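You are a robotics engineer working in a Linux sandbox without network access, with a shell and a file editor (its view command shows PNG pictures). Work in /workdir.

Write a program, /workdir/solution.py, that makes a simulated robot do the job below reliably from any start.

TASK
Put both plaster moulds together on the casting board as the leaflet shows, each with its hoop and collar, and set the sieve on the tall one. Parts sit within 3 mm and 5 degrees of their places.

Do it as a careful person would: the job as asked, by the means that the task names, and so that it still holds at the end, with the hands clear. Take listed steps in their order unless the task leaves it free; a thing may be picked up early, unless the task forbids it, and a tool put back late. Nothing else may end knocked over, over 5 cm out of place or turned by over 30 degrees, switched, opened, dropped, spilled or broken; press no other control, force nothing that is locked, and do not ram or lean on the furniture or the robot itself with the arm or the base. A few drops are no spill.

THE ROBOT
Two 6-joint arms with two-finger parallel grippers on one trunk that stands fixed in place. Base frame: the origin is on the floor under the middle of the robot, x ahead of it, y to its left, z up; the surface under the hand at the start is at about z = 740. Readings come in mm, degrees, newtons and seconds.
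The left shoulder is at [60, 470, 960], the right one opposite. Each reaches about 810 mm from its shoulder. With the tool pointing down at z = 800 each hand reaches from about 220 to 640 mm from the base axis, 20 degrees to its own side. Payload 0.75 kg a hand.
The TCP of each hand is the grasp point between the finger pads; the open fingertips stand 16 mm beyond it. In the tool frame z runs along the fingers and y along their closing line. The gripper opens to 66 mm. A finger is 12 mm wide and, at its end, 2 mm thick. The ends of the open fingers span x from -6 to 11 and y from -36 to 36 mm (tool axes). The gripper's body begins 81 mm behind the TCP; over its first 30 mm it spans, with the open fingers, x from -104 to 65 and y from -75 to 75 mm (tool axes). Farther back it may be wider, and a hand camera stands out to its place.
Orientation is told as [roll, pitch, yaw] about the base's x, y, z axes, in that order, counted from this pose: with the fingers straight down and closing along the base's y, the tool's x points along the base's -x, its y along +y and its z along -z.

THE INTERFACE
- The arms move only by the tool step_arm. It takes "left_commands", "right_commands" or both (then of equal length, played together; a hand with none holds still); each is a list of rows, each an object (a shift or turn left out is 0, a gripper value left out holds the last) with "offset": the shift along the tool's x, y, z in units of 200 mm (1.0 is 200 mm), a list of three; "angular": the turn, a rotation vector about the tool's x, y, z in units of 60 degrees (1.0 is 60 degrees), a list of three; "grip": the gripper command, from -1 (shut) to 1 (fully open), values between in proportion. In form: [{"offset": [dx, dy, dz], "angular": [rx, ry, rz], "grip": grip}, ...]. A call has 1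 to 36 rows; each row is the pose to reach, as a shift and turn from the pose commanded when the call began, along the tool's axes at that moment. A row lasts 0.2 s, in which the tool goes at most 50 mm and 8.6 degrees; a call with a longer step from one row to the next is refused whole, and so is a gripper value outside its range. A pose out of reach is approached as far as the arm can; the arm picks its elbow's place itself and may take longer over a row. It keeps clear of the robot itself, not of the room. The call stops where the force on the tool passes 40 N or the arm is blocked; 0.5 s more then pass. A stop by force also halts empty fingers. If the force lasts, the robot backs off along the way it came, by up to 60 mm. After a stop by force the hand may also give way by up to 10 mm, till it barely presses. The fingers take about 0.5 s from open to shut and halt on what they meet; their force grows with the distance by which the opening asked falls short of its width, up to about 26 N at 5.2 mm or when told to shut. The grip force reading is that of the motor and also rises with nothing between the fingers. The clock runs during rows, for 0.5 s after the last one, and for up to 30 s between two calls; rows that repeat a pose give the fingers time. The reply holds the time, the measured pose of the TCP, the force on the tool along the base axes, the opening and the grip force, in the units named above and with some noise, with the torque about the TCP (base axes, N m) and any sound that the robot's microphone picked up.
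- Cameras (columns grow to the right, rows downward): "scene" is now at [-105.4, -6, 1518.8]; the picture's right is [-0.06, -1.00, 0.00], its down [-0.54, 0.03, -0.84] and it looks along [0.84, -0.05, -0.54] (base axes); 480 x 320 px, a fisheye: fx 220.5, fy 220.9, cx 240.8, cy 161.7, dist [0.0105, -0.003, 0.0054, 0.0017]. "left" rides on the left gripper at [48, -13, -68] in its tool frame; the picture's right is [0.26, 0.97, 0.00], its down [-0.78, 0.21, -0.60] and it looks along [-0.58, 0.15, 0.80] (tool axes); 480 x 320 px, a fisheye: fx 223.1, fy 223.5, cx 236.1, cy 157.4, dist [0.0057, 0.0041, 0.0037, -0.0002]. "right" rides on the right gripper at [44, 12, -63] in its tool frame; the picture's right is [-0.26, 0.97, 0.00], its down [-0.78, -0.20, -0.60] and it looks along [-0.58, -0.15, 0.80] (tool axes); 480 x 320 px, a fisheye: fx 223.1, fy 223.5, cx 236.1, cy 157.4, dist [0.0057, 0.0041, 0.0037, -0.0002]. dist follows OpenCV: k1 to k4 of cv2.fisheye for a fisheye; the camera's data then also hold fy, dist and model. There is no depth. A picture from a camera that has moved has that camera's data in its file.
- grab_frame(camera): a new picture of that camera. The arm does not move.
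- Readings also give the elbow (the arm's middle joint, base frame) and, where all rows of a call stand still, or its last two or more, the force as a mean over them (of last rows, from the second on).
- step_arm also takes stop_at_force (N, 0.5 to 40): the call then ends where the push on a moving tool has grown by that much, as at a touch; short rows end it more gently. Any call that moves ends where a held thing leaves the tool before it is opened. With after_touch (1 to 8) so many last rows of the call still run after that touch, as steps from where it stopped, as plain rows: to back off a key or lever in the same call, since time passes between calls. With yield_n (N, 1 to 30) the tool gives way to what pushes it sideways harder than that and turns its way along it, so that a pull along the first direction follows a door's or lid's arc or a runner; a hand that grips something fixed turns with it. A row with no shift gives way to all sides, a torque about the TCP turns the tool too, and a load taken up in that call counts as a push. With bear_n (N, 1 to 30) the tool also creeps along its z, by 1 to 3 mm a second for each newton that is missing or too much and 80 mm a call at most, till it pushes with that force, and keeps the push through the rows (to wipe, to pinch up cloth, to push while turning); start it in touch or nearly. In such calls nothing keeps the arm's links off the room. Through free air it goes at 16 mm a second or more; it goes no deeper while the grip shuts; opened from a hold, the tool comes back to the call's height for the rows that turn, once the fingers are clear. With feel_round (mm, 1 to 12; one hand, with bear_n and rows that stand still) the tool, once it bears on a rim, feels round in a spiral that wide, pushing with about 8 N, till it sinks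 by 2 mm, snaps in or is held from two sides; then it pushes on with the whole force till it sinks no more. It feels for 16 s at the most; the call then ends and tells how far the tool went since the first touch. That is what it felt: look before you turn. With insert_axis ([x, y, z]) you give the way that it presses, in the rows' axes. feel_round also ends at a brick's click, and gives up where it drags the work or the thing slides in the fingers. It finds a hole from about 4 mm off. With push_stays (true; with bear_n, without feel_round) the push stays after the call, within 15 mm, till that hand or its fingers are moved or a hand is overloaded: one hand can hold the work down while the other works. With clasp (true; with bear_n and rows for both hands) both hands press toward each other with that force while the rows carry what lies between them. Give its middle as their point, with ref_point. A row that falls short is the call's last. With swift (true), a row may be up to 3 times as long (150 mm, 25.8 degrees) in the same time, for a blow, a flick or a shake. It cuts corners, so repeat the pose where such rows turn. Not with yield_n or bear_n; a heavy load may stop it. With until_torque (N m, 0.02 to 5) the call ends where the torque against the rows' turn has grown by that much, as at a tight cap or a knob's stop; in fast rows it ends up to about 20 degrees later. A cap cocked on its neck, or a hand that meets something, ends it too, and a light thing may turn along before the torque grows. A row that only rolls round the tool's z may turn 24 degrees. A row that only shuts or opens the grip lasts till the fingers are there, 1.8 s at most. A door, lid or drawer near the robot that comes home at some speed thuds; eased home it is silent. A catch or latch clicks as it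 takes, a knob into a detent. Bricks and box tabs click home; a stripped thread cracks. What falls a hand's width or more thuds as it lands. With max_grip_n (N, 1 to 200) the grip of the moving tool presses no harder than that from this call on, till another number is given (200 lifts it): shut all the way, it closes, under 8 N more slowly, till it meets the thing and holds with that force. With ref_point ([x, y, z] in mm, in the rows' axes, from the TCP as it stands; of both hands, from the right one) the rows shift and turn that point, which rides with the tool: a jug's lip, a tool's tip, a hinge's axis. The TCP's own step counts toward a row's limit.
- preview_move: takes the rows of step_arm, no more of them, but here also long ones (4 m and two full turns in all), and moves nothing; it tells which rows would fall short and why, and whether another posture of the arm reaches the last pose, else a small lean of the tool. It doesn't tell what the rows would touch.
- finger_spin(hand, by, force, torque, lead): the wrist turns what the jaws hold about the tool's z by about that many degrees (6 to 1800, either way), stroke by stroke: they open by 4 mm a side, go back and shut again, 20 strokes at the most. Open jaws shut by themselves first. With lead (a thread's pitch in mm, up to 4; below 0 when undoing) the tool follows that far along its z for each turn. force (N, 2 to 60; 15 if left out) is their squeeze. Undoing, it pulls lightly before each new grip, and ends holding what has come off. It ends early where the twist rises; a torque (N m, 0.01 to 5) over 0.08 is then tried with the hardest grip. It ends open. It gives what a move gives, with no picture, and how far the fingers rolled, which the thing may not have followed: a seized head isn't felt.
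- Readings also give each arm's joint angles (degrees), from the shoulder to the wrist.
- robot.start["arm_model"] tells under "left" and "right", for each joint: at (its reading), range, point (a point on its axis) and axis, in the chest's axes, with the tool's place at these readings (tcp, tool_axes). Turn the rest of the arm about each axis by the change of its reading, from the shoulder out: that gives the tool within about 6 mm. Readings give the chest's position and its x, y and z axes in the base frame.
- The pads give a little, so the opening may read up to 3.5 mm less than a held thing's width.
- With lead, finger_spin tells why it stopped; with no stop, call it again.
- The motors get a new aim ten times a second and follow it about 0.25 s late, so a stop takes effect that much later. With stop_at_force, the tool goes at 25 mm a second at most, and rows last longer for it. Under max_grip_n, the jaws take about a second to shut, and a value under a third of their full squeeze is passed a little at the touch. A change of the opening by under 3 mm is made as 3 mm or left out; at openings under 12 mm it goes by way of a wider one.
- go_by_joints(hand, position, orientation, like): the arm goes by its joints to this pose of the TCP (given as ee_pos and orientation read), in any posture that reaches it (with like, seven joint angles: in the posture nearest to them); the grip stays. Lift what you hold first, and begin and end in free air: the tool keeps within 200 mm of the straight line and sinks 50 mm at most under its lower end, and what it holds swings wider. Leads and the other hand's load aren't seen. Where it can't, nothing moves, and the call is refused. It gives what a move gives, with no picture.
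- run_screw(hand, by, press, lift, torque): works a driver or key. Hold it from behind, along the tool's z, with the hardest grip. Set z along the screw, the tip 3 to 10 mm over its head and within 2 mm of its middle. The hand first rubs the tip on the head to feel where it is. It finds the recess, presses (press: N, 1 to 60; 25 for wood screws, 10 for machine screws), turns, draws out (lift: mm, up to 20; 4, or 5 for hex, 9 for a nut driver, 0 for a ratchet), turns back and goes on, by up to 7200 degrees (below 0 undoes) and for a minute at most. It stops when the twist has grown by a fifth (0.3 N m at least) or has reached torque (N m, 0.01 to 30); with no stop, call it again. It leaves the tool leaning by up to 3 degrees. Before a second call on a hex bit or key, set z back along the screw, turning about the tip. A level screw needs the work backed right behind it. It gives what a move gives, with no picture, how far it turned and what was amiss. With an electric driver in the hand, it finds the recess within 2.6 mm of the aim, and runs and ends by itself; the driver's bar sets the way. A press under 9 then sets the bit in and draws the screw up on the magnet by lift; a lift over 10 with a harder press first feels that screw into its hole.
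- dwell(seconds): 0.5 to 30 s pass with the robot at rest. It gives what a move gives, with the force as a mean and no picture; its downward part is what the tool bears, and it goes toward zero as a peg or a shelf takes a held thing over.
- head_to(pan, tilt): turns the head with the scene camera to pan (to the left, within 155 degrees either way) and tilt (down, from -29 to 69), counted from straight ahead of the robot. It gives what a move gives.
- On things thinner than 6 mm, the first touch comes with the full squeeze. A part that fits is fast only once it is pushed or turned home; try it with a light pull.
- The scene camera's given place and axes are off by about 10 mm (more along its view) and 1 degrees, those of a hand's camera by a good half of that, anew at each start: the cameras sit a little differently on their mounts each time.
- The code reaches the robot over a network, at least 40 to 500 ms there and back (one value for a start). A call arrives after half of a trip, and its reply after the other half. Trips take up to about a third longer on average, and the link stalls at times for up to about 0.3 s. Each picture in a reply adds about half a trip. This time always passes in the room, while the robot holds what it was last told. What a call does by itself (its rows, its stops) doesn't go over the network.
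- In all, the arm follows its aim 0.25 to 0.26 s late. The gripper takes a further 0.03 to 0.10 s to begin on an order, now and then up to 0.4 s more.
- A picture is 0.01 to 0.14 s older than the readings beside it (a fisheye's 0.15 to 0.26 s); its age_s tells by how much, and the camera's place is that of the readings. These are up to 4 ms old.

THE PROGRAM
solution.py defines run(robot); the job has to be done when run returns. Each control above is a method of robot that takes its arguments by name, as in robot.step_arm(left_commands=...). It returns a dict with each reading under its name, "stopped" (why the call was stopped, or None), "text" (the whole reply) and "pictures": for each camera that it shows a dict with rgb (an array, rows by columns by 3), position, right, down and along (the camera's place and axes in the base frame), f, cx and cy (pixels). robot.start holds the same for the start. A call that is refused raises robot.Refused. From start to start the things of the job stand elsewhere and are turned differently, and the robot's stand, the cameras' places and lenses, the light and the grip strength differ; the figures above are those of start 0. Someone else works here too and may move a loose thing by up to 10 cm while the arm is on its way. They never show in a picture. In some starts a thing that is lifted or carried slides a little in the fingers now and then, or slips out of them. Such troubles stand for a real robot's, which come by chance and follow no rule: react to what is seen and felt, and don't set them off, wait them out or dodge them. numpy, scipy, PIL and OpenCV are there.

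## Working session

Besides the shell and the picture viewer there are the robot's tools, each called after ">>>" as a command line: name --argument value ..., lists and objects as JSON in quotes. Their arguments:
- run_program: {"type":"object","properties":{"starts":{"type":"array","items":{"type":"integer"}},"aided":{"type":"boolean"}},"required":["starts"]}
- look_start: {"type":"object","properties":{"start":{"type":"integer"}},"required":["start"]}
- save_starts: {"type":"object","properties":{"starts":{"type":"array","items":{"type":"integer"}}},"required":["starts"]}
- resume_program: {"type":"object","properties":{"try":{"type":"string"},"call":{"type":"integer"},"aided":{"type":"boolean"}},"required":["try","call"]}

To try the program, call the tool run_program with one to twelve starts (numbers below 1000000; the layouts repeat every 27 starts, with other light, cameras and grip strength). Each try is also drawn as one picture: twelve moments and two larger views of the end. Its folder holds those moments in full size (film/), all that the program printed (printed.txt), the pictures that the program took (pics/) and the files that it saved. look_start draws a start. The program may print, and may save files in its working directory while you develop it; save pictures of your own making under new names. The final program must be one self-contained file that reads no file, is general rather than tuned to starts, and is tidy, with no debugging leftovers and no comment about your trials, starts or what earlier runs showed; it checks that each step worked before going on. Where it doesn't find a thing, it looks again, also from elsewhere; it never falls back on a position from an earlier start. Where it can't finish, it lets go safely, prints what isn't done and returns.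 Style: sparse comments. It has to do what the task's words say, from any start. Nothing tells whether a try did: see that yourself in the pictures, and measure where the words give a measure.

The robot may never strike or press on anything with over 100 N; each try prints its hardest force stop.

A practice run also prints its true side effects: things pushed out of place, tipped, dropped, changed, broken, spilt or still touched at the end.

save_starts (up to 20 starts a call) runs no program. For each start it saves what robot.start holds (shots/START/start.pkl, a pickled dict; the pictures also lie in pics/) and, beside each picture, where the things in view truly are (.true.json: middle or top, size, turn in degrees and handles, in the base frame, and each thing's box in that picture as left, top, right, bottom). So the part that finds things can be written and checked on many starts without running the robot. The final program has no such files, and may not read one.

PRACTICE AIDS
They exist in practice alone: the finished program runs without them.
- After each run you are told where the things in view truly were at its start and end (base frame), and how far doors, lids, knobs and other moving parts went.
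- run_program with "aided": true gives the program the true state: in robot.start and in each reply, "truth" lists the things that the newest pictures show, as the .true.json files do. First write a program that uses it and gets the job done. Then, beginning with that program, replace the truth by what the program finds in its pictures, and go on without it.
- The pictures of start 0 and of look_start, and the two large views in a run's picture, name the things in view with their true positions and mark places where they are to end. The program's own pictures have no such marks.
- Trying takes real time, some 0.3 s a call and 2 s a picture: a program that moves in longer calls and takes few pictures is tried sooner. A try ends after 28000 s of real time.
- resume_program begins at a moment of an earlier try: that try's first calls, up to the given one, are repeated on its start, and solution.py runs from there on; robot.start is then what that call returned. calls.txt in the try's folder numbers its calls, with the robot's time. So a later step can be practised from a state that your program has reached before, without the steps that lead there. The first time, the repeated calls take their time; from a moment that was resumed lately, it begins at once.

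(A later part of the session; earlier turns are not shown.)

```bash
cd /workdir/dev; cat d_view.py e_world.py f_find.py
```

```text
from c_par import *


# ---------------------------------------------------------------- pictures

def camera_pose(picture):
    axes = np.array([picture['right'], picture['down'], picture['along']]).T
    return pose(Rotation.from_matrix(axes).as_matrix(), picture['position'])


class View:
    """One fisheye picture. A hand's has the arm's joint readings, and its own small error in them."""

    def __init__(self, name, picture, mount=None, width=None):
        self.name, self.width = name, width
        self.rgb = picture['rgb'].astype(np.float32)
        self.focus = np.array([picture['f'], picture['fy']])
        self.centre = np.array([picture['cx'], picture['cy']])
        self.dist = np.r_[np.array(picture['dist'])[::-1], 1]
        self.size = np.array(self.rgb.shape[1::-1])
        self.mount, self.play = camera_pose(picture), np.zeros(6)
        if name in SIDES:
            self.joints, self.mount = inverse(name, self.mount @ inv(mount)), mount
        self.mask_fingers(None)
        self.oriented = None

    def project(self, X):
        rho = np.maximum(np.hypot(X[..., 0], X[..., 1]), 1e-9)
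        theta = np.arctan2(rho, X[..., 2])
        return X[..., :2] * (theta * np.polyval(self.dist, theta * theta) / rho)[..., None] * self.focus + self.centre

    def pixels(self, uv):
        return np.clip(uv[..., 1] + .5, 0, self.size[1] - 1).astype(int), np.clip(uv[..., 0] + .5, 0, self.size[0] - 1).astype(int)

    def mask_fingers(self, tool):
        """Sets which pixels count; tool is the hand's pose in the camera's axes."""
        clear = np.zeros(self.size[::-1], np.uint8)
        cv2.circle(clear, tuple(self.centre.astype(int).tolist()), int(1.05 * self.focus[0]), 1, -1)
        for sign in (-1, 1) if tool is not None else ():
            rings = [self.project(apply(tool, finger_ring(z, self.width, sign))) for z in np.arange(16, -76, -6.5)]
            for pair in zip(rings, rings[1:]):
                cv2.fillConvexPoly(clear, cv2.convexHull(np.vstack(pair).astype(np.int32)), 0)
        self.clear = cv2.erode(clear, np.ones((7, 7), np.uint8), borderValue=0) > 0

    def edge_maps(self):
        """Edge strength for each of 12 directions."""
        if self.oriented is None:
            smooth = cv2.GaussianBlur(self.rgb, (0, 0), 1.0)
            gx, gy = cv2.Sobel(smooth, -1, 1, 0) / 8, cv2.Sobel(smooth, -1, 0, 1) / 8
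            a, b, c = (gx * gx).sum(2), (gx * gy).sum(2), (gy * gy).sum(2)
            angle, strength = .5 * np.arctan2(2 * b, a - c), np.sqrt(a + c)
            strength /= strength + 15
            self.oriented = np.stack([255 * strength * np.cos(angle - k * np.pi / 12) ** 8 for k in range(12)]).astype(np.uint8)
        return self.oriented

    def outline(self, shape, T, others=(), masked=True):
        """The visible edge points of a shape at T (camera axes): own coordinates, pixels, normals, spacing."""
        eye = inv(T)[:3, 3]
        P, D, shown = shape.edges(eye)
        index = np.flatnonzero(shown)
        if masked:
            index = index[self.clear[self.pixels(self.project(apply(T, P[index])))]]
        for other, U in [(shape, T), *others]:
            middle = apply(U, other.middle)
            if (np.linalg.norm(np.cross(unit(apply(T, P[index])), middle), axis=1) < other.radius).any():
                A = inv(U) @ T
                index = index[~other.hides(apply(A, P[index]), apply(A, eye))]
        uv = self.project(apply(T, P[index]))
        step = (self.project(apply(T, P[index] + .1 * D[index])) - uv) * 10 * shape.pitch
        return P[index], uv, unit(step[:, ::-1] * [1, -1]), np.linalg.norm(step, axis=1), index

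    def nearest_edges(self, uv, normals, reach):
        """Offset along each normal to the best edge within reach, and its strength."""
        s, profile = np.arange(-reach - 1, reach + 1.01, .5), 0
        for k in (-1, 0, 1):
            at = (uv[:, None] + s[:, None] * normals[:, None] + k * normals[:, None, ::-1] * [-1, 1]).astype(np.float32)
            profile = profile + cv2.remap(self.rgb, at[..., 0], at[..., 1], cv2.INTER_CUBIC, borderMode=cv2.BORDER_REPLICATE) / 3
        slope, s = np.linalg.norm(profile[:, 2:] - profile[:, :-2], axis=-1), s[1:-1]
        peak = (slope[:, 1:-1] >= slope[:, :-2]) & (slope[:, 1:-1] > slope[:, 2:])
        score = np.sqrt(slope[:, 1:-1]) * peak * np.exp(-.5 * (s[1:-1] / (.6 * reach)) ** 2)
        best = score.argmax(1) + 1
        a, b, c = (slope[np.arange(len(uv)), best + k] for k in (-1, 0, 1))
        return s[best] + .5 * np.clip(.5 * (a - c) / np.minimum(a - 2 * b + c, -1e-6), -1, 1), b * peak.any(1)


class Match:
    """A shape's edge points paired with the edges found beside them in a view."""

    def __init__(self, view, shape, T, reach, others=(), masked=True):
        self.view = view
        self.points, uv, self.normals, spacing, self.index = view.outline(shape, T, others, masked)
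        offsets, strength = view.nearest_edges(uv, self.normals, reach) if len(uv) else np.zeros((2, 0))
        self.spots = uv + offsets[:, None] * self.normals
        share, sure = np.minimum(spacing / 3, 1), np.clip((strength - 5) / 30, 0, 1)
        self.weights = share * sure / (1 + (offsets / (.3 * reach)) ** 2) ** 1.5 * 2 / max(1, reach / 2) ** 2
        self.seen = share.sum()
        self.agreed = (share * np.sqrt(sure) * np.exp(-.5 * (offsets / .7) ** 2)).sum()
        self.offsets, self.strength = offsets, strength

    def misfit(self, C, W):
        """Residuals in pixels with the camera at C and the shape at W, and their slopes for a twist of the shape."""
        X = apply(W, self.points)
        local = apply(inv(C), X)
        uv = self.view.project(local)
        slopes = np.stack([((self.view.project(local + .01 * e) - uv) * self.normals).sum(1) * 100 for e in C[:3, :3]], 1)
        return ((uv - self.spots) * self.normals).sum(1), np.c_[slopes, np.cross(X, slopes)]
from d_view import *


# ---------------------------------------------------------- the world model

# Spreads (mm, degrees) of an arm's joint offsets, its camera's mount and its base.
ARM_SPREAD = [1.2, 1, 1, 3, 3, 3, 5, 5, 14, .6, .6, .6, 4, 3, 1.5]
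HEAD_SPREAD = [.01] * 6 + [10, 10, 22, 1, 1, 1] + [.01] * 3
DRIFT = [.01] * 6 + [.02] * 3 + [.01] * 3 + [.03] * 3
PLAY = .08
STANDING = (6, 6, .3, .15, .15, 6)
FINE = (4, 3, 2, 2)
WIDE = (7, 6, 5, 4, 3, 2, 2)


class Thing:
    def __init__(self, world, kind, slot):
        self.world, self.kind, self.shape, self.slot = world, kind, SHAPES[kind], slot
        self.known, self.holder = False, None

    def put(self, T, spread, holder=None):
        """Starts its estimate anew; T is in the base's axes, or in those of the hand that holds it."""
        self.known, self.holder = True, holder
        self.anchor = np.eye(4) if holder else shift(*apply(T, self.shape.middle))
        self.rest = inv(self.anchor) @ T
        self.world.restart(self.slot, spread)

    @property
    def pose(self):
        return self.anchor @ twist(self.world.state[self.slot]) @ self.rest


class World:
    """One Gaussian estimate of the arms' and cameras' errors and of the things' poses, fed by edges in pictures."""

    def __init__(self, kinds):
        self.slots = {name: 15 * i + np.arange(15) for i, name in enumerate((*SIDES, 'scene'))}
        self.things = [Thing(self, kind, 45 + 6 * i + np.arange(6)) for i, kind in enumerate(kinds)]
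        spread = np.r_[ARM_SPREAD, ARM_SPREAD, HEAD_SPREAD, np.ones(6 * len(kinds))]
        self.state, self.mean, self.cov = np.zeros(len(spread)), np.zeros(len(spread)), np.diag(spread ** 2)
        self.posterior = self.cov
        self.board = self.things[0]

    def standing(self):
        return [t for t in self.things if t.known and not t.holder]

    def restart(self, slot, spread):
        self.state[slot] = self.mean[slot] = self.cov[slot] = self.cov[:, slot] = 0
        self.cov[slot, slot] = np.square(spread)

    def tool(self, side, joints):
        errors = self.state[self.slots[side]]
        return shift(*errors[12:]) @ forward(side, joints + errors[:6])

    def joints_for(self, side, T):
        errors = self.state[self.slots[side]]
        return inverse(side, shift(*-errors[12:]) @ T) - errors[:6]

    def hand(self, view):
        return self.tool(view.name, view.joints + view.play) if view.name in SIDES else np.eye(4)

    def camera(self, view):
        return self.hand(view) @ view.mount @ twist(self.state[self.slots[view.name][6:12]])

    def camera_slopes(self, view):
        slopes = np.c_[np.zeros((6, 6)), adjoint(self.camera(view)), np.eye(6, 3)]
        if view.name in SIDES:
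            errors = self.state[self.slots[view.name]]
            for i, F in enumerate(joint_frames(view.name, view.joints + view.play + errors[:6])):
                slopes[:, i] = adjoint(shift(*errors[12:]) @ F)[:, 5 if i in (0, 3, 5) else 4]
        return slopes

    def place(self, thing, view):
        return self.hand(view) @ thing.pose if thing.holder else thing.pose

    def mask(self, view):
        if view.name in SIDES:
            view.mask_fingers(inv(self.camera(view)) @ self.hand(view))

    def blockers(self, view, but=None):
        back = inv(self.camera(view))
        return [(t.shape, back @ self.place(t, view)) for t in self.things
                if t.known and t is not but and t.holder in (None, view.name) and t.kind != 'fingers']

    def match(self, view, thing, reach, W=None):
        T = inv(self.camera(view)) @ (self.place(thing, view) if W is None else W)
        if thing.kind == 'fingers':
            return Match(view, thing.shape, T, reach, masked=False)
        return Match(view, thing.shape, T, reach, self.blockers(view, thing))

    def adjust(self, sightings, reaches=FINE, seeming=None):
        """Fits the estimate to sightings {view: things}. seeming {(view, thing): pose} tells where to
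        pair edges first, for things that the estimate puts too far off."""
        prior, n = np.linalg.inv(self.cov), len(self.state)
        for k, reach in enumerate(reaches):
            first = seeming if seeming and k == 0 else {}
            matches = {view: [(t, self.match(view, t, reach, first.get((view, t)))) for t in things]
                       for view, things in sightings.items()}
            for _ in range(3 if first else 1):
                H, g, plays = prior.copy(), prior @ (self.state - self.mean), []
                for view in matches:
                    A, b = self.normal_equations(view, matches[view])
                    K = np.linalg.inv(A[n:, n:] + np.eye(6) / PLAY ** 2)
                    pull = b[n:] + view.play / PLAY ** 2
                    H += A[:n, :n] - A[:n, n:] @ K @ A[n:, :n]
                    g += b[:n] - A[:n, n:] @ K @ pull
                    plays.append((view, K @ pull, K @ A[n:, :n]))
                self.posterior = np.linalg.inv(H)
                step = -self.posterior @ g
                self.state += step
                for view, own, coupled in plays:
                    view.play = view.play - own - coupled @ step

    def normal_equations(self, view, matches):
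        n, C, slopes = len(self.state), self.camera(view), self.camera_slopes(view)
        A, b = np.zeros((n + 6, n + 6)), np.zeros(n + 6)
        for thing, match in matches:
            if match.seen < 8:
                continue
            residuals, rows = match.misfit(C, self.place(thing, view))
            camera = -rows @ slopes
            if thing.holder:
                camera[:, :6] = camera[:, 12:] = 0
            pivot = self.hand(view) if thing.holder else thing.anchor
            J = np.c_[camera, rows @ adjoint(pivot @ shift(*self.state[thing.slot[:3]])), camera[:, :6]]
            columns = np.r_[self.slots[view.name], thing.slot, n + np.arange(6)]
            A[np.ix_(columns, columns)] += J.T @ (J * match.weights[:, None])
            b[columns] += J.T @ (match.weights * residuals)
        return A, b

    def age(self):
        """Lets the estimate grow a little less sure, so that the newest pictures count most."""
        drift = np.zeros(len(self.state))
        for side in SIDES:
            drift[self.slots[side]] = DRIFT
        for thing in self.standing():
            drift[thing.slot] = .1, .1, .02, .01, .01, .05
        self.cov = self.cov + np.diag(drift ** 2)

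    def commit(self):
        self.mean, self.cov = self.state.copy(), (self.posterior + self.posterior.T) / 2

    def revert(self):
        self.state = self.mean.copy()

    def refine(self, views, thing, W, spread, reaches=WIDE, pivot=None):
        """Fits one thing alone, the cameras staying as they are. Gives its pose and how well its edges agree."""
        pivot = shift(*apply(W, thing.shape.middle)) if pivot is None else pivot
        rest, x, stiffness = inv(pivot) @ W, np.zeros(6), np.diag(1 / np.square(spread, dtype=float))
        for reach in reaches:
            H, g = stiffness.copy(), stiffness @ x
            matches = [self.match(view, thing, reach, W) for view in views]
            for match in matches:
                residuals, rows = match.misfit(self.camera(match.view), W)
                J = rows @ adjoint(pivot @ shift(*x[:3]))
                H += J.T @ (J * match.weights[:, None])
                g += J.T @ (match.weights * residuals)
            x -= np.linalg.solve(H, g)
            W = pivot @ twist(x) @ rest
        return W, sum(m.agreed for m in matches) / (sum(m.seen for m in matches) + 8)

    def edge_scores(self, views, thing, W, offsets):
        """How much edge lies under the thing's outline, for the pose W shifted by each of the offsets."""
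        total, count = np.zeros(len(offsets)), np.full(len(offsets), 8.0)
        fingers = thing.kind == 'fingers'
        for view in views:
            back = inv(self.camera(view))
            P, _, normals, spacing, _ = view.outline(thing.shape, back @ W, () if fingers else self.blockers(view, thing), False)
            some = slice(None, None, 1 + len(P) // 150)
            direction = np.round(np.arctan2(normals[some, 1], normals[some, 0]) * 12 / np.pi).astype(int) % 12
            rows, columns = view.pixels(view.project(apply(back @ W, P[some]) + (offsets @ back[:3, :3].T)[:, None]))
            share = np.minimum(spacing[some] / 3, 1) * some.step * (view.clear[rows, columns] | fingers)
            total += (view.edge_maps()[direction, rows, columns] * share).sum(1) / 255
            count += share.sum(1)
        return total / count

    def search(self, views, thing, poses, offsets):
        scores = np.array([self.edge_scores(views, thing, W, offsets) for W in poses])
        i, j = np.unravel_index(scores.argmax(), scores.shape)
        return shift(*offsets[j]) @ poses[i]


def lattice(*axes):
    """All points within +-reach at the given pitch, for (reach, pitch) on each axis."""
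    ticks = [pitch * np.arange(-(reach // pitch), reach // pitch + 1) for reach, pitch in axes]
    return np.stack(np.meshgrid(*ticks, indexing='ij'), -1).reshape(-1, len(axes)).astype(float)
from e_world import *
from scipy import ndimage


# ---------------------------------------------------------- finding things

CELL = 4.0
CORNER = np.array([200.0, -760, TABLE])
CELLS = (180, 380)
GROUND = CORNER + CELL * np.stack([*np.indices(CELLS), np.zeros(CELLS)], -1)
YAW_PERIOD = dict(board=360, vfoot=90, efoot=180, quarter=360, half=360, rhoop=180, bhoop=180, vcollar=1, ecollar=1, sieve=1)


def unlike_wood(world, view):
    """For each pixel, 0 where it has the table's tint and 1 where it clearly has another."""
    light = np.log(cv2.GaussianBlur(view.rgb, (0, 0), .8) + 4)
    warmth = light @ np.float32([1, -1.35, .35])
    spots = lattice((180, 10), (450, 10), (0, 1)) + [480, 0, TABLE]
    spots = spots[world.board.shape.distance(apply(inv(world.board.pose), spots)) > 10]
    at = view.pixels(view.project(apply(inv(world.camera(view)), spots)))
    warmth -= np.median(warmth[at][view.clear[at]])
    return cv2.dilate(np.clip(np.maximum((warmth - .1) / .2, (-warmth - .05) / .06), 0, 1), np.ones((3, 3), np.uint8))


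def hull(world, views, points, hidden_by=()):
    """For each point, the share of the views that show no wood there."""
    total, count = np.zeros((2, *points.shape[:-1]), np.float32)
    for view in views:
        back, clear = inv(world.camera(view)), view.clear.astype(np.uint8)
        for thing in hidden_by:
            cv2.fillConvexPoly(clear, cv2.convexHull(view.project(apply(back @ thing.pose, thing.shape.points)).astype(np.int32)), 0)
        at = view.pixels(view.project(apply(back, points).astype(np.float32)))
        total += unlike_wood(world, view)[at] * clear[at]
        count += clear[at]
    return total / (count + .1)


def occupancy(world, views):
    """The hull in layers 8 mm apart."""
    filled = np.zeros((*CELLS, 15), np.float32)
    low = (hull(world, views, GROUND + [0, 0, 12]) > .6) & (GROUND[..., 0] < 840)
    near = ndimage.binary_dilation(low & (ndimage.distance_transform_edt(low) < 22), iterations=4)
    filled[near] = hull(world, views, GROUND[near][:, None] + np.outer(4 + 8 * np.arange(15), [0, 0, 1]))
    return np.clip(filled * 2.5 - 1.5, 0, 1)


def proposals(filled, shape, rests, count):
    """The poses at which the shape best fills the hull."""
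    hollow = max(shape.distance(shape.middle[None])[0], 0) / CELL + 3
    seeds = np.argwhere(ndimage.distance_transform_edt(filled[..., 1] < .5) < hollow)
    scores = np.zeros((len(rests), *CELLS), np.float32)
    for score, rest in zip(scores, rests):
        for points, weight in ((shape.solid, 1), (shape.shell, -.8)):
            X = apply(rest, points[:90])
            X = np.round((X[X[:, 2] > 0] - [0, 0, 4]) / [CELL, CELL, 8]).astype(int)
            i, j = (np.clip(seeds[:, k, None] + X[:, k], 0, CELLS[k] - 1) for k in (0, 1))
            score[tuple(seeds.T)] += weight * filled[i, j, np.minimum(X[:, 2], 14)].mean(1)
    best = scores.max(0)
    peaks = map(tuple, np.argwhere((best == ndimage.maximum_filter(best, 15)) & (best > .25)))
    return [(best[cell], shift(*GROUND[cell]) @ rests[scores[:, cell[0], cell[1]].argmax()])
            for cell in sorted(peaks, key=lambda cell: -best[cell])[:count]]


def rest_poses(kind, pitch):
    middle = SHAPES[kind].middle
    return [turn('z', yaw) @ shift(-middle[0], -middle[1], 0) for yaw in range(0, YAW_PERIOD[kind], pitch)]


def best_views(world, views, thing, W, count=4):
    return sorted(views, key=lambda view: -world.match(view, thing, 2, W).seen)[:count]


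def verify(world, views, thing, W):
    """Fits a proposal to the edges; gives the pose and how well they agree."""
    views, middle = best_views(world, views, thing, W), apply(W, thing.shape.middle)
    turned = [shift(*middle) @ turn('z', yaw) @ shift(*-middle) @ W for yaw in range(0, YAW_PERIOD[thing.kind], 8)]
    W = world.search(views[:3], thing, turned, lattice((8, 2), (8, 2), (0, 1)))
    return world.refine(views, thing, W, STANDING, (4, 3, 3, 2, 2))


def overlap(a, A, b, B):
    """How deep shape a at A reaches into shape b at B."""
    return -b.distance(apply(inv(B) @ A, a.solid[:600])).min()


def in_sight(world, view, reach=480):
    eye = world.camera(view)[:3, 3]
    return [t for t in world.standing() if view.name == 'scene' or np.linalg.norm(t.pose[:3, 3] - eye) < reach]


def find(world, views):
    """Looks in the views for all things whose place isn't known, the surest first."""
    for needed in (.72, .6, .55):
        missing = [t for t in world.things if not t.known]
        if not missing:
            return
        filled, candidates = occupancy(world, views), []
        for other in world.standing():
            if other is not world.board:
                filled[other.shape.distance(apply(inv(other.pose), GROUND + [0, 0, 12])) < 3] = 0
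        for kind, thing in {t.kind: t for t in missing}.items():
            for score, W in proposals(filled, thing.shape, rest_poses(kind, 15), sum(t.kind == kind for t in missing) + 2):
                W, agreed = verify(world, views, thing, W)
                candidates.append((agreed + .3 * score, kind, W))
        for merit, kind, W in sorted(candidates, key=lambda c: -c[0]):
            thing = next((t for t in missing if t.kind == kind and not t.known), None)
            if thing and merit > needed and all(overlap(thing.shape, W, t.shape, t.pose) < 4 for t in world.standing()):
                thing.put(W, STANDING); thing.merit = merit
        world.adjust({view: in_sight(world, view) for view in views})


def clutter_distance(world, views):
    """For each cell, the distance to ground that is neither bare table nor under a known thing."""
    foreign = hull(world, views, GROUND, world.standing()) > .7
    foreign[:15] = False
    return ndimage.distance_transform_edt(~ndimage.binary_opening(foreign, iterations=2, border_value=1)) * CELL
```

```bash
cd /workdir/dev; cat g_plan.py h_moves.py
```

```text
from f_find import *
import functools
import itertools


# ------------------------------------------------------------------ grasps

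def block(*sides):
    ticks = [np.linspace(a, b, int((b - a) / 17) + 2) for a, b in sides]
    X = np.stack(np.meshgrid(*ticks), -1).reshape(-1, 3)
    return X[((X == X.min(0)) | (X == X.max(0))).any(1)]


PALM = np.vstack([block((-40, 26), (-76, 76), (-125, -72)), block((-104, -40), (-45, 45), (-125, -81)),
                  block((24, 68), (-30, 30), (-125, -48)), block((-35, 35), (-35, 35), (-235, -125))])
PAD = np.array([(x, np.interp(-z, -FINGER[:, 0], FINGER[:, 3]), z) for z in np.arange(16, -45, -2.0)
                for x in np.linspace(*(np.interp(-z, -FINGER[:, 0], FINGER[:, k]) for k in (1, 2)), 7)])

# Kind, radius and height of the point between the pads, lowest height of the fingertips, greatest width of the jaws,
# bearings about the part's axis, and whether the jaws close along the radius.
ROUND = range(0, 360, 15)
HOOP_WALL = [a for a in ROUND if 20 < a % 180 < 160]
HOLDS = [('vfoot', 0, 24, 17.2, 46, [a + b for a in ROUND[::6] for b in (-18, -9, 0, 9, 18)], True),
         ('efoot', 0, 24, 17.5, 30, [a + b for a in (90, 270) for b in range(-45, 46, 15)], True),
         ('quarter', 31, 86, 77, 32, range(-21, 22, 7), True), ('quarter', 31.4, 84, 75, 64, (0,), False),
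         ('half', 25.5, 48, 39, 20, range(-60, 61, 15), True),
         ('rhoop', 61, 8, 2.5, 13, (0, 180), False), ('rhoop', 46.6, 8, 2.5, 7, HOOP_WALL, True),
         ('bhoop', 49, 8, 2.5, 13, (0, 180), False), ('bhoop', 34.7, 8, 2.5, 7, HOOP_WALL, True),
         ('vcollar', 29, 18, 9, 31, ROUND, True), ('ecollar', 0, 15, 8, 61, ROUND, True), ('sieve', 0, 24, 15, 61, ROUND, True)]


@functools.cache
def hand_points(width):
    heights = (16, 11, 6, 0, -7, -15, -25, -35, -45, -55, -70)
    return np.vstack([*(finger_ring(z, width, sign) for z in heights for sign in (-1, 1)), PALM])


class Grasp:
    """The tool's pose in a part's axes, the jaws' width on the part, and the length of the way back out."""

    def __init__(self, shape, T, width, cost):
        self.pose, self.width, self.cost = T, width, cost
        self.openings = sorted({min(round(width + more), 66) for more in (6, 9, 12, 16)})
        tips = apply(T, hand_points(66)[:32])[:, 2].min()
        self.back = np.clip((shape.high[2] + 6 - tips) / max(-T[2, 2], .1), 20, 45)


def close_jaws(shape, T):
    """The jaws' width on the shape, and the tool's pose once it is centred on it."""
    reach, stops = np.arange(0, 34, .5, np.float32), []
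    for sign in (-1, 1):
        X = apply(T, PAD * [1, sign, 1]) + sign * reach[:, None, None] * T[:3, 1]
        gaps = shape.distance(X).min(1)
        free = np.flatnonzero(gaps <= 0).max(initial=-1) + 1
        stops.append(reach[free] - gaps[free] if 0 < free < len(reach) else 99)
    return sum(stops), T @ shift(0, (stops[1] - stops[0]) / 2, 0)


@functools.cache
def grasps(kind):
    shape, found = SHAPES[kind], []
    for radius, height, floor, widest, bearings, radial in (hold[1:] for hold in HOLDS if hold[0] == kind):
        sector = shape.span < 3
        for flip, lean, bearing in itertools.product((0, 180) if radius else (0,), range(-50, 51, 5), bearings if sector else bearings[:1]):
            R = turn('z', flip + 90 * radial) @ DOWN @ turn('y', lean)
            tip = apply(R, [(FINGER[0, 1], 0, 16), (FINGER[0, 2], 0, 16)])
            offset = (floor - height + np.ptp(tip[:, 2]) / 2) / R[2, 2] * R[:3, 2] - tip.mean(0)
            options = [(*close_jaws(shape, turn('z', bearing) @ shift(radius, aside, height) @ shift(*offset) @ R), abs(aside))
                       for aside in (range(-6, 7, 2) if radius and radial else (0,))]
            width, T, _ = min(options, key=lambda option: option[0] + .25 * option[2])
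            hidden = kind.endswith('hoop') and inv(T)[0, 3] < -20
            if width < widest and not hidden:
                cost = (lean / 28) ** 2 + .6 * sector * (bearing / max(*bearings, 1)) ** 2 + (not 7 < width < 61)
                found += [Grasp(shape, turn('z', other - bearing) @ T, width, cost) for other in ([bearing] if sector else bearings)]
    return found


# ---------------------------------------------------------------- planning

LIMITS = np.array([(-140, 140), (-60, 78), (14, 150), (-150, 150), (15, 122), (-168, 168)]).T
CLUTTER_TOP = TABLE + 290


def strain(q):
    """A cost that grows toward the joints' limits and is infinite beyond them."""
    margins = np.minimum(q - LIMITS[0], LIMITS[1] - q)
    return (np.exp(-margins / 8) * [2, 2, 7, 2, 3, 2]).sum() if (margins > 0).all() else np.inf


def straight(world, side, *poses, pitch=8):
    """Joint angles along straight lines between the poses, or None."""
    path = [world.joints_for(side, poses[0])]
    for A, B in zip(poses, poses[1:]):
        x = untwist(inv(A) @ B)
        n = int(max(np.linalg.norm(x[:3]) / pitch, np.linalg.norm(x[3:]) / 4)) + 1
        path += [world.joints_for(side, A @ twist(x * k / n)) for k in range(1, n + 1)]
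    path = np.array(path)
    return path if (path > LIMITS[0]).all() and (path < LIMITS[1]).all() and abs(np.diff(path, axis=0)).max() < 30 else None


def clearance(world, poses, cloud, obstacles):
    """For each of the tool's poses, how near its cloud of points comes to the table, the clutter or an obstacle."""
    poses = np.array(poses, np.float32)
    X = cloud.astype(np.float32) @ poses[:, :3, :3].transpose(0, 2, 1) + poses[:, None, :3, 3]
    i, j = (np.clip((X[..., k] - CORNER[k]) / CELL + .5, 0, CELLS[k] - 1).astype(int) for k in (0, 1))
    gaps = np.minimum(X[..., 2] - TABLE, np.maximum(world.clutter[i, j] - 8, X[..., 2] - CLUTTER_TOP))
    for shoulder in SHOULDER.values():
        gaps = np.minimum(gaps, np.maximum(np.hypot(X[..., 0] - shoulder[0], X[..., 1] - shoulder[1]) - 125, X[..., 2] - 1020))
    for shape, W in obstacles:
        corners = apply(W, shape.points)
        near = ((X > corners.min(0) - 30) & (X < corners.max(0) + 30)).all(-1)
        gaps[near] = np.minimum(gaps[near], shape.distance(apply(inv(W), X[near])))
    return np.minimum(gaps.min(1), 30)


def others(world, thing=None):
    return [(t.shape, t.pose) for t in world.standing() if t is not thing]


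def load_points(thing, T, width):
    """The hand's points with those of the thing that it holds at T."""
    points = thing.shape.points
    return np.vstack([hand_points(round(width)), apply(T, points[::1 + len(points) // 300]), apply(T, thing.shape.solid[:80])])


def stance(world, side, thing, W, grasp):
    """Cost of coming in to this grasp on the thing at W, or going out of it, and the best opening for that."""
    T = W @ grasp.pose
    ways = [T @ shift(0, 0, -s) for s in np.linspace(0, grasp.back, 5)]
    if straight(world, side, T, ways[-1], pitch=50) is None:
        return np.inf, None
    obstacles = [(thing.shape, W), *others(world, thing)]
    if clearance(world, ways[::4], PALM, obstacles).min() < 5:
        return np.inf, None
    room = {opening: clearance(world, ways, hand_points(opening)[:-len(PALM)], obstacles).min() for opening in grasp.openings}
    opening = max(room, key=lambda opening: room[opening] + .03 * opening)
    return (5 * np.exp(-room[opening] / 1.5) if room[opening] > .8 else np.inf), opening


def exits(world, side, T, cloud, obstacles, level, margin):
    """The best way from T to where the cloud is above the level and clear by the margin: aside if need be, then up."""
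    lowest, best = apply(T, cloud)[:, 2].min() - TABLE, (np.inf, None)
    for distance in (0, 35, 80):
        for bearing in np.radians(np.arange(0, 360, 30)) if distance else (0,):
            aside = distance * np.array([np.cos(bearing), np.sin(bearing), .3])
            rise = max(level - lowest - aside[2], 0)
            steps = np.r_[np.arange(0, min(distance + rise, 24), 6), np.arange(24, distance + rise, 12), distance + rise]
            poses = [shift(*aside * min(s / max(distance, 1), 1) + [0, 0, max(s - distance, 0)]) @ T for s in steps]
            if strain(world.joints_for(side, poses[-1])) == np.inf:
                continue
            gaps = clearance(world, poses, cloud, obstacles)
            if gaps[-1] >= margin and (gaps >= np.minimum(gaps[0] - .6 + .2 * steps, margin * .8)).all():
                legs = [straight(world, side, A, B, pitch=15) for A, B in ((T, shift(*aside) @ T), (shift(*aside) @ T, poses[-1]))]
                cost = np.exp(-gaps / 6).sum()
                if all(leg is not None for leg in legs) and cost < best[0]:
                    best = cost, [leg for leg, length in zip(legs, (distance, rise)) if length > 1]
        if best[1] is not None:
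            break
    return best[1]


def crossing(world, side, corners, cloud, obstacles, margin):
    """Whether the joints can go evenly from corner to corner."""
    for a, b in zip(corners, corners[1:]):
        n = int((abs(b - a) * [1, 1, 1, .5, .5, .25]).max() / 1.3) + 2
        if clearance(world, [world.tool(side, q) for q in np.linspace(a, b, n)], cloud, obstacles).min() < margin:
            return False
    return True


def route(world, side, start, end, cloud, obstacles, lowest=20):
    """Legs (paths of joint angles) out and across, and legs down to the end, no higher than they have to be; or None."""
    if max(strain(world.joints_for(side, T)) for T in (start, end)) == np.inf:
        return None
    for margin in (14, 7, 2):
        out, into = None, None
        for level in range(lowest, 240, 30):
            out, into = (new if new is not None else old for old, new in
                         zip((out, into), (exits(world, side, T, cloud, obstacles, level, margin) for T in (start, end))))
            if out is not None and into is not None:
                a = out[-1][-1] if out else world.joints_for(side, start)
                b = into[-1][-1] if into else world.joints_for(side, end)
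                for lift in (0, 6, 14) if level < 200 else (0, 6, 14, 25):
                    middle = (a + b) / 2 - [0, lift, 0, 0, 0, 0]
                    if crossing(world, side, (a, middle, b), cloud, obstacles, margin):
                        return [*out, np.array([a, middle, b])], [leg[::-1] for leg in into[::-1]]
    return None
from g_plan import *
import heapq

LIFT = 16


def reach_cost(world, side, T, rise):
    return max(strain(world.joints_for(side, shift(0, 0, z) @ T)) for z in (0, rise))


class Move:
    """One arm's taking a thing from one pose to another with one grasp."""

    def __init__(self, side, thing, grasp, start, goal, cost):
        self.side, self.thing, self.grasp, self.start, self.goal, self.cost = side, thing, grasp, start, goal, cost


def plan_move(world, thing, start, lift, goals, entry, banned=()):
    """The cheapest move from start, out of which the thing rises by lift, to one of the goals, which it enters from above."""
    queue, order = [], itertools.count()
    stance_at = functools.cache(lambda side, k, grasp: stance(world, side, thing, [*goals, start][k], grasp))
    for side, grasp in itertools.product(SIDES, grasps(thing.kind)):
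        taking = np.inf if (side, grasp) in banned else reach_cost(world, side, start @ grasp.pose, lift)
        for k, goal in enumerate(goals if taking < np.inf else ()):
            cost = grasp.cost + taking + 1.5 * reach_cost(world, side, goal @ grasp.pose, entry + 5)
            if cost < np.inf:
                a, b = (world.joints_for(side, W @ grasp.pose) for W in (start, goal))
                heapq.heappush(queue, (cost + abs(a - b)[3:].sum() / 200, next(order), False, side, grasp, k))
    tries = 0
    while queue and tries < 12:
        cost, _, checked, side, grasp, k = heapq.heappop(queue)
        if not checked:
            cost += stance_at(side, -1, grasp)[0]
            if cost < np.inf and stance_at(side, k, grasp)[0] < np.inf:
                heapq.heappush(queue, (cost + stance_at(side, k, grasp)[0], next(order), True, side, grasp, k))
            continue
        tries += 1
        cloud = load_points(thing, inv(grasp.pose), grasp.width)
        if route(world, side, shift(0, 0, lift) @ start @ grasp.pose, shift(0, 0, entry) @ goals[k] @ grasp.pose, cloud, others(world, thing)):
            return Move(side, thing, grasp, start, goals[k], cost)
    return None


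def best_grasps(world, thing, poses, rise, count):
    options = [(grasp.cost + reach_cost(world, side, W @ grasp.pose, rise), side, grasp, W)
               for side, grasp, W in itertools.product(SIDES, grasps(thing.kind), poses)]
    options = sorted((option for option in options if option[0] < np.inf), key=lambda option: option[0])
    checked = ((cost + stance(world, side, thing, W, grasp)[0], side, grasp) for cost, side, grasp, W in options)
    return list(itertools.islice((option for option in checked if option[0] < np.inf), count))


def free_spots(world, thing):
    """Upright poses for the thing on bare table, among where things have stood."""
    radius = np.linalg.norm((thing.shape.points - thing.shape.middle)[:, :2], axis=1).max()
    spots = GROUND[::9, ::9][world.clutter[::9, ::9] > radius + 70]
    spots = spots[[cv2.pointPolygonTest(world.field, tuple(p[:2]), True) > radius for p in spots]]
    for shape, W in others(world, thing):
        spots = spots[shape.distance(apply(inv(W), spots + [0, 0, 10])) > radius + 25]
    return [shift(*p) @ rest for p in spots for rest in rest_poses(thing.kind, 30)]


def plan_detour(world, thing, lift, goals, entry, banned=()):
    """A move to a spot on the table from which a second move, by either arm, gets the thing to a goal."""
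    ends = best_grasps(world, thing, [thing.pose], lift, 24), best_grasps(world, thing, goals[:4], entry, 12)
    spots = free_spots(world, thing)
    costs = [sum(min((cost + strain(world.joints_for(side, W @ grasp.pose)) for cost, side, grasp in end), default=np.inf)
                 for end in ends) + np.linalg.norm(W[:3, 3] - goals[0][:3, 3]) / 300 for W in spots]
    for k in np.argsort(costs)[:6]:
        first = costs[k] < np.inf and plan_move(world, thing, thing.pose, lift, [spots[k]], LIFT, banned)
        second = first and plan_move(world, thing, spots[k], LIFT, goals, entry)
        if second:
            first.cost = max(first.cost, second.cost) + 1.2
            return first
    return None


# ----------------------------------------------------------- the assembly

class Place:
    """Where one part goes: on the axis of its supports, so high above the table and so turned on the board."""

    def __init__(self, label, kind, supports, height, yaw, entry, aside=0):
        self.label, self.kind, self.supports, self.height = label, kind, supports, height
        self.yaw, self.entry, self.aside = yaw, entry, aside
        self.thing = None

    def goals(self, world):
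        under = [place.thing for place in self.supports] or [world.board]
        x, y, _ = np.mean([apply(t.pose, [0, self.aside, TABLE + self.height - t.pose[2, 3]]) for t in under], 0)
        yaw = yaw_of(world.board.pose)
        if under[0].kind.endswith('foot'):
            yaw += wrap(yaw_of(under[0].pose) - yaw, 90)
        return [planar(x, y, TABLE + self.height, yaw + self.yaw + more) for more in range(0, 360, max(YAW_PERIOD[self.kind], 15))]


def leaflet():
    """The places, step by step."""
    vase = Place('vase foot', 'vfoot', [], 16, 0, 15, aside=70)
    egg = Place('egg cup foot', 'efoot', [], 16, 90, 15, aside=-80)
    halves = [Place('egg cup half', 'half', [egg], 32, yaw, 14) for yaw in (0, 180)]
    quarters = [Place('vase quarter', 'quarter', [vase], 32, yaw, 14) for yaw in (0, 270, 180, 90)]
    hoops = [Place('blue hoop', 'bhoop', halves, 62, 90, 37), Place('red hoop', 'rhoop', quarters, 90, 90, 49)]
    collars = [Place('egg cup collar', 'ecollar', halves, 86, 0, 13), Place('vase collar', 'vcollar', quarters, 126, 0, 13)]
    return [[vase, egg], halves + quarters, hoops, collars, [Place('sieve', 'sieve', collars[1:], 150, 0, 13)]]
```

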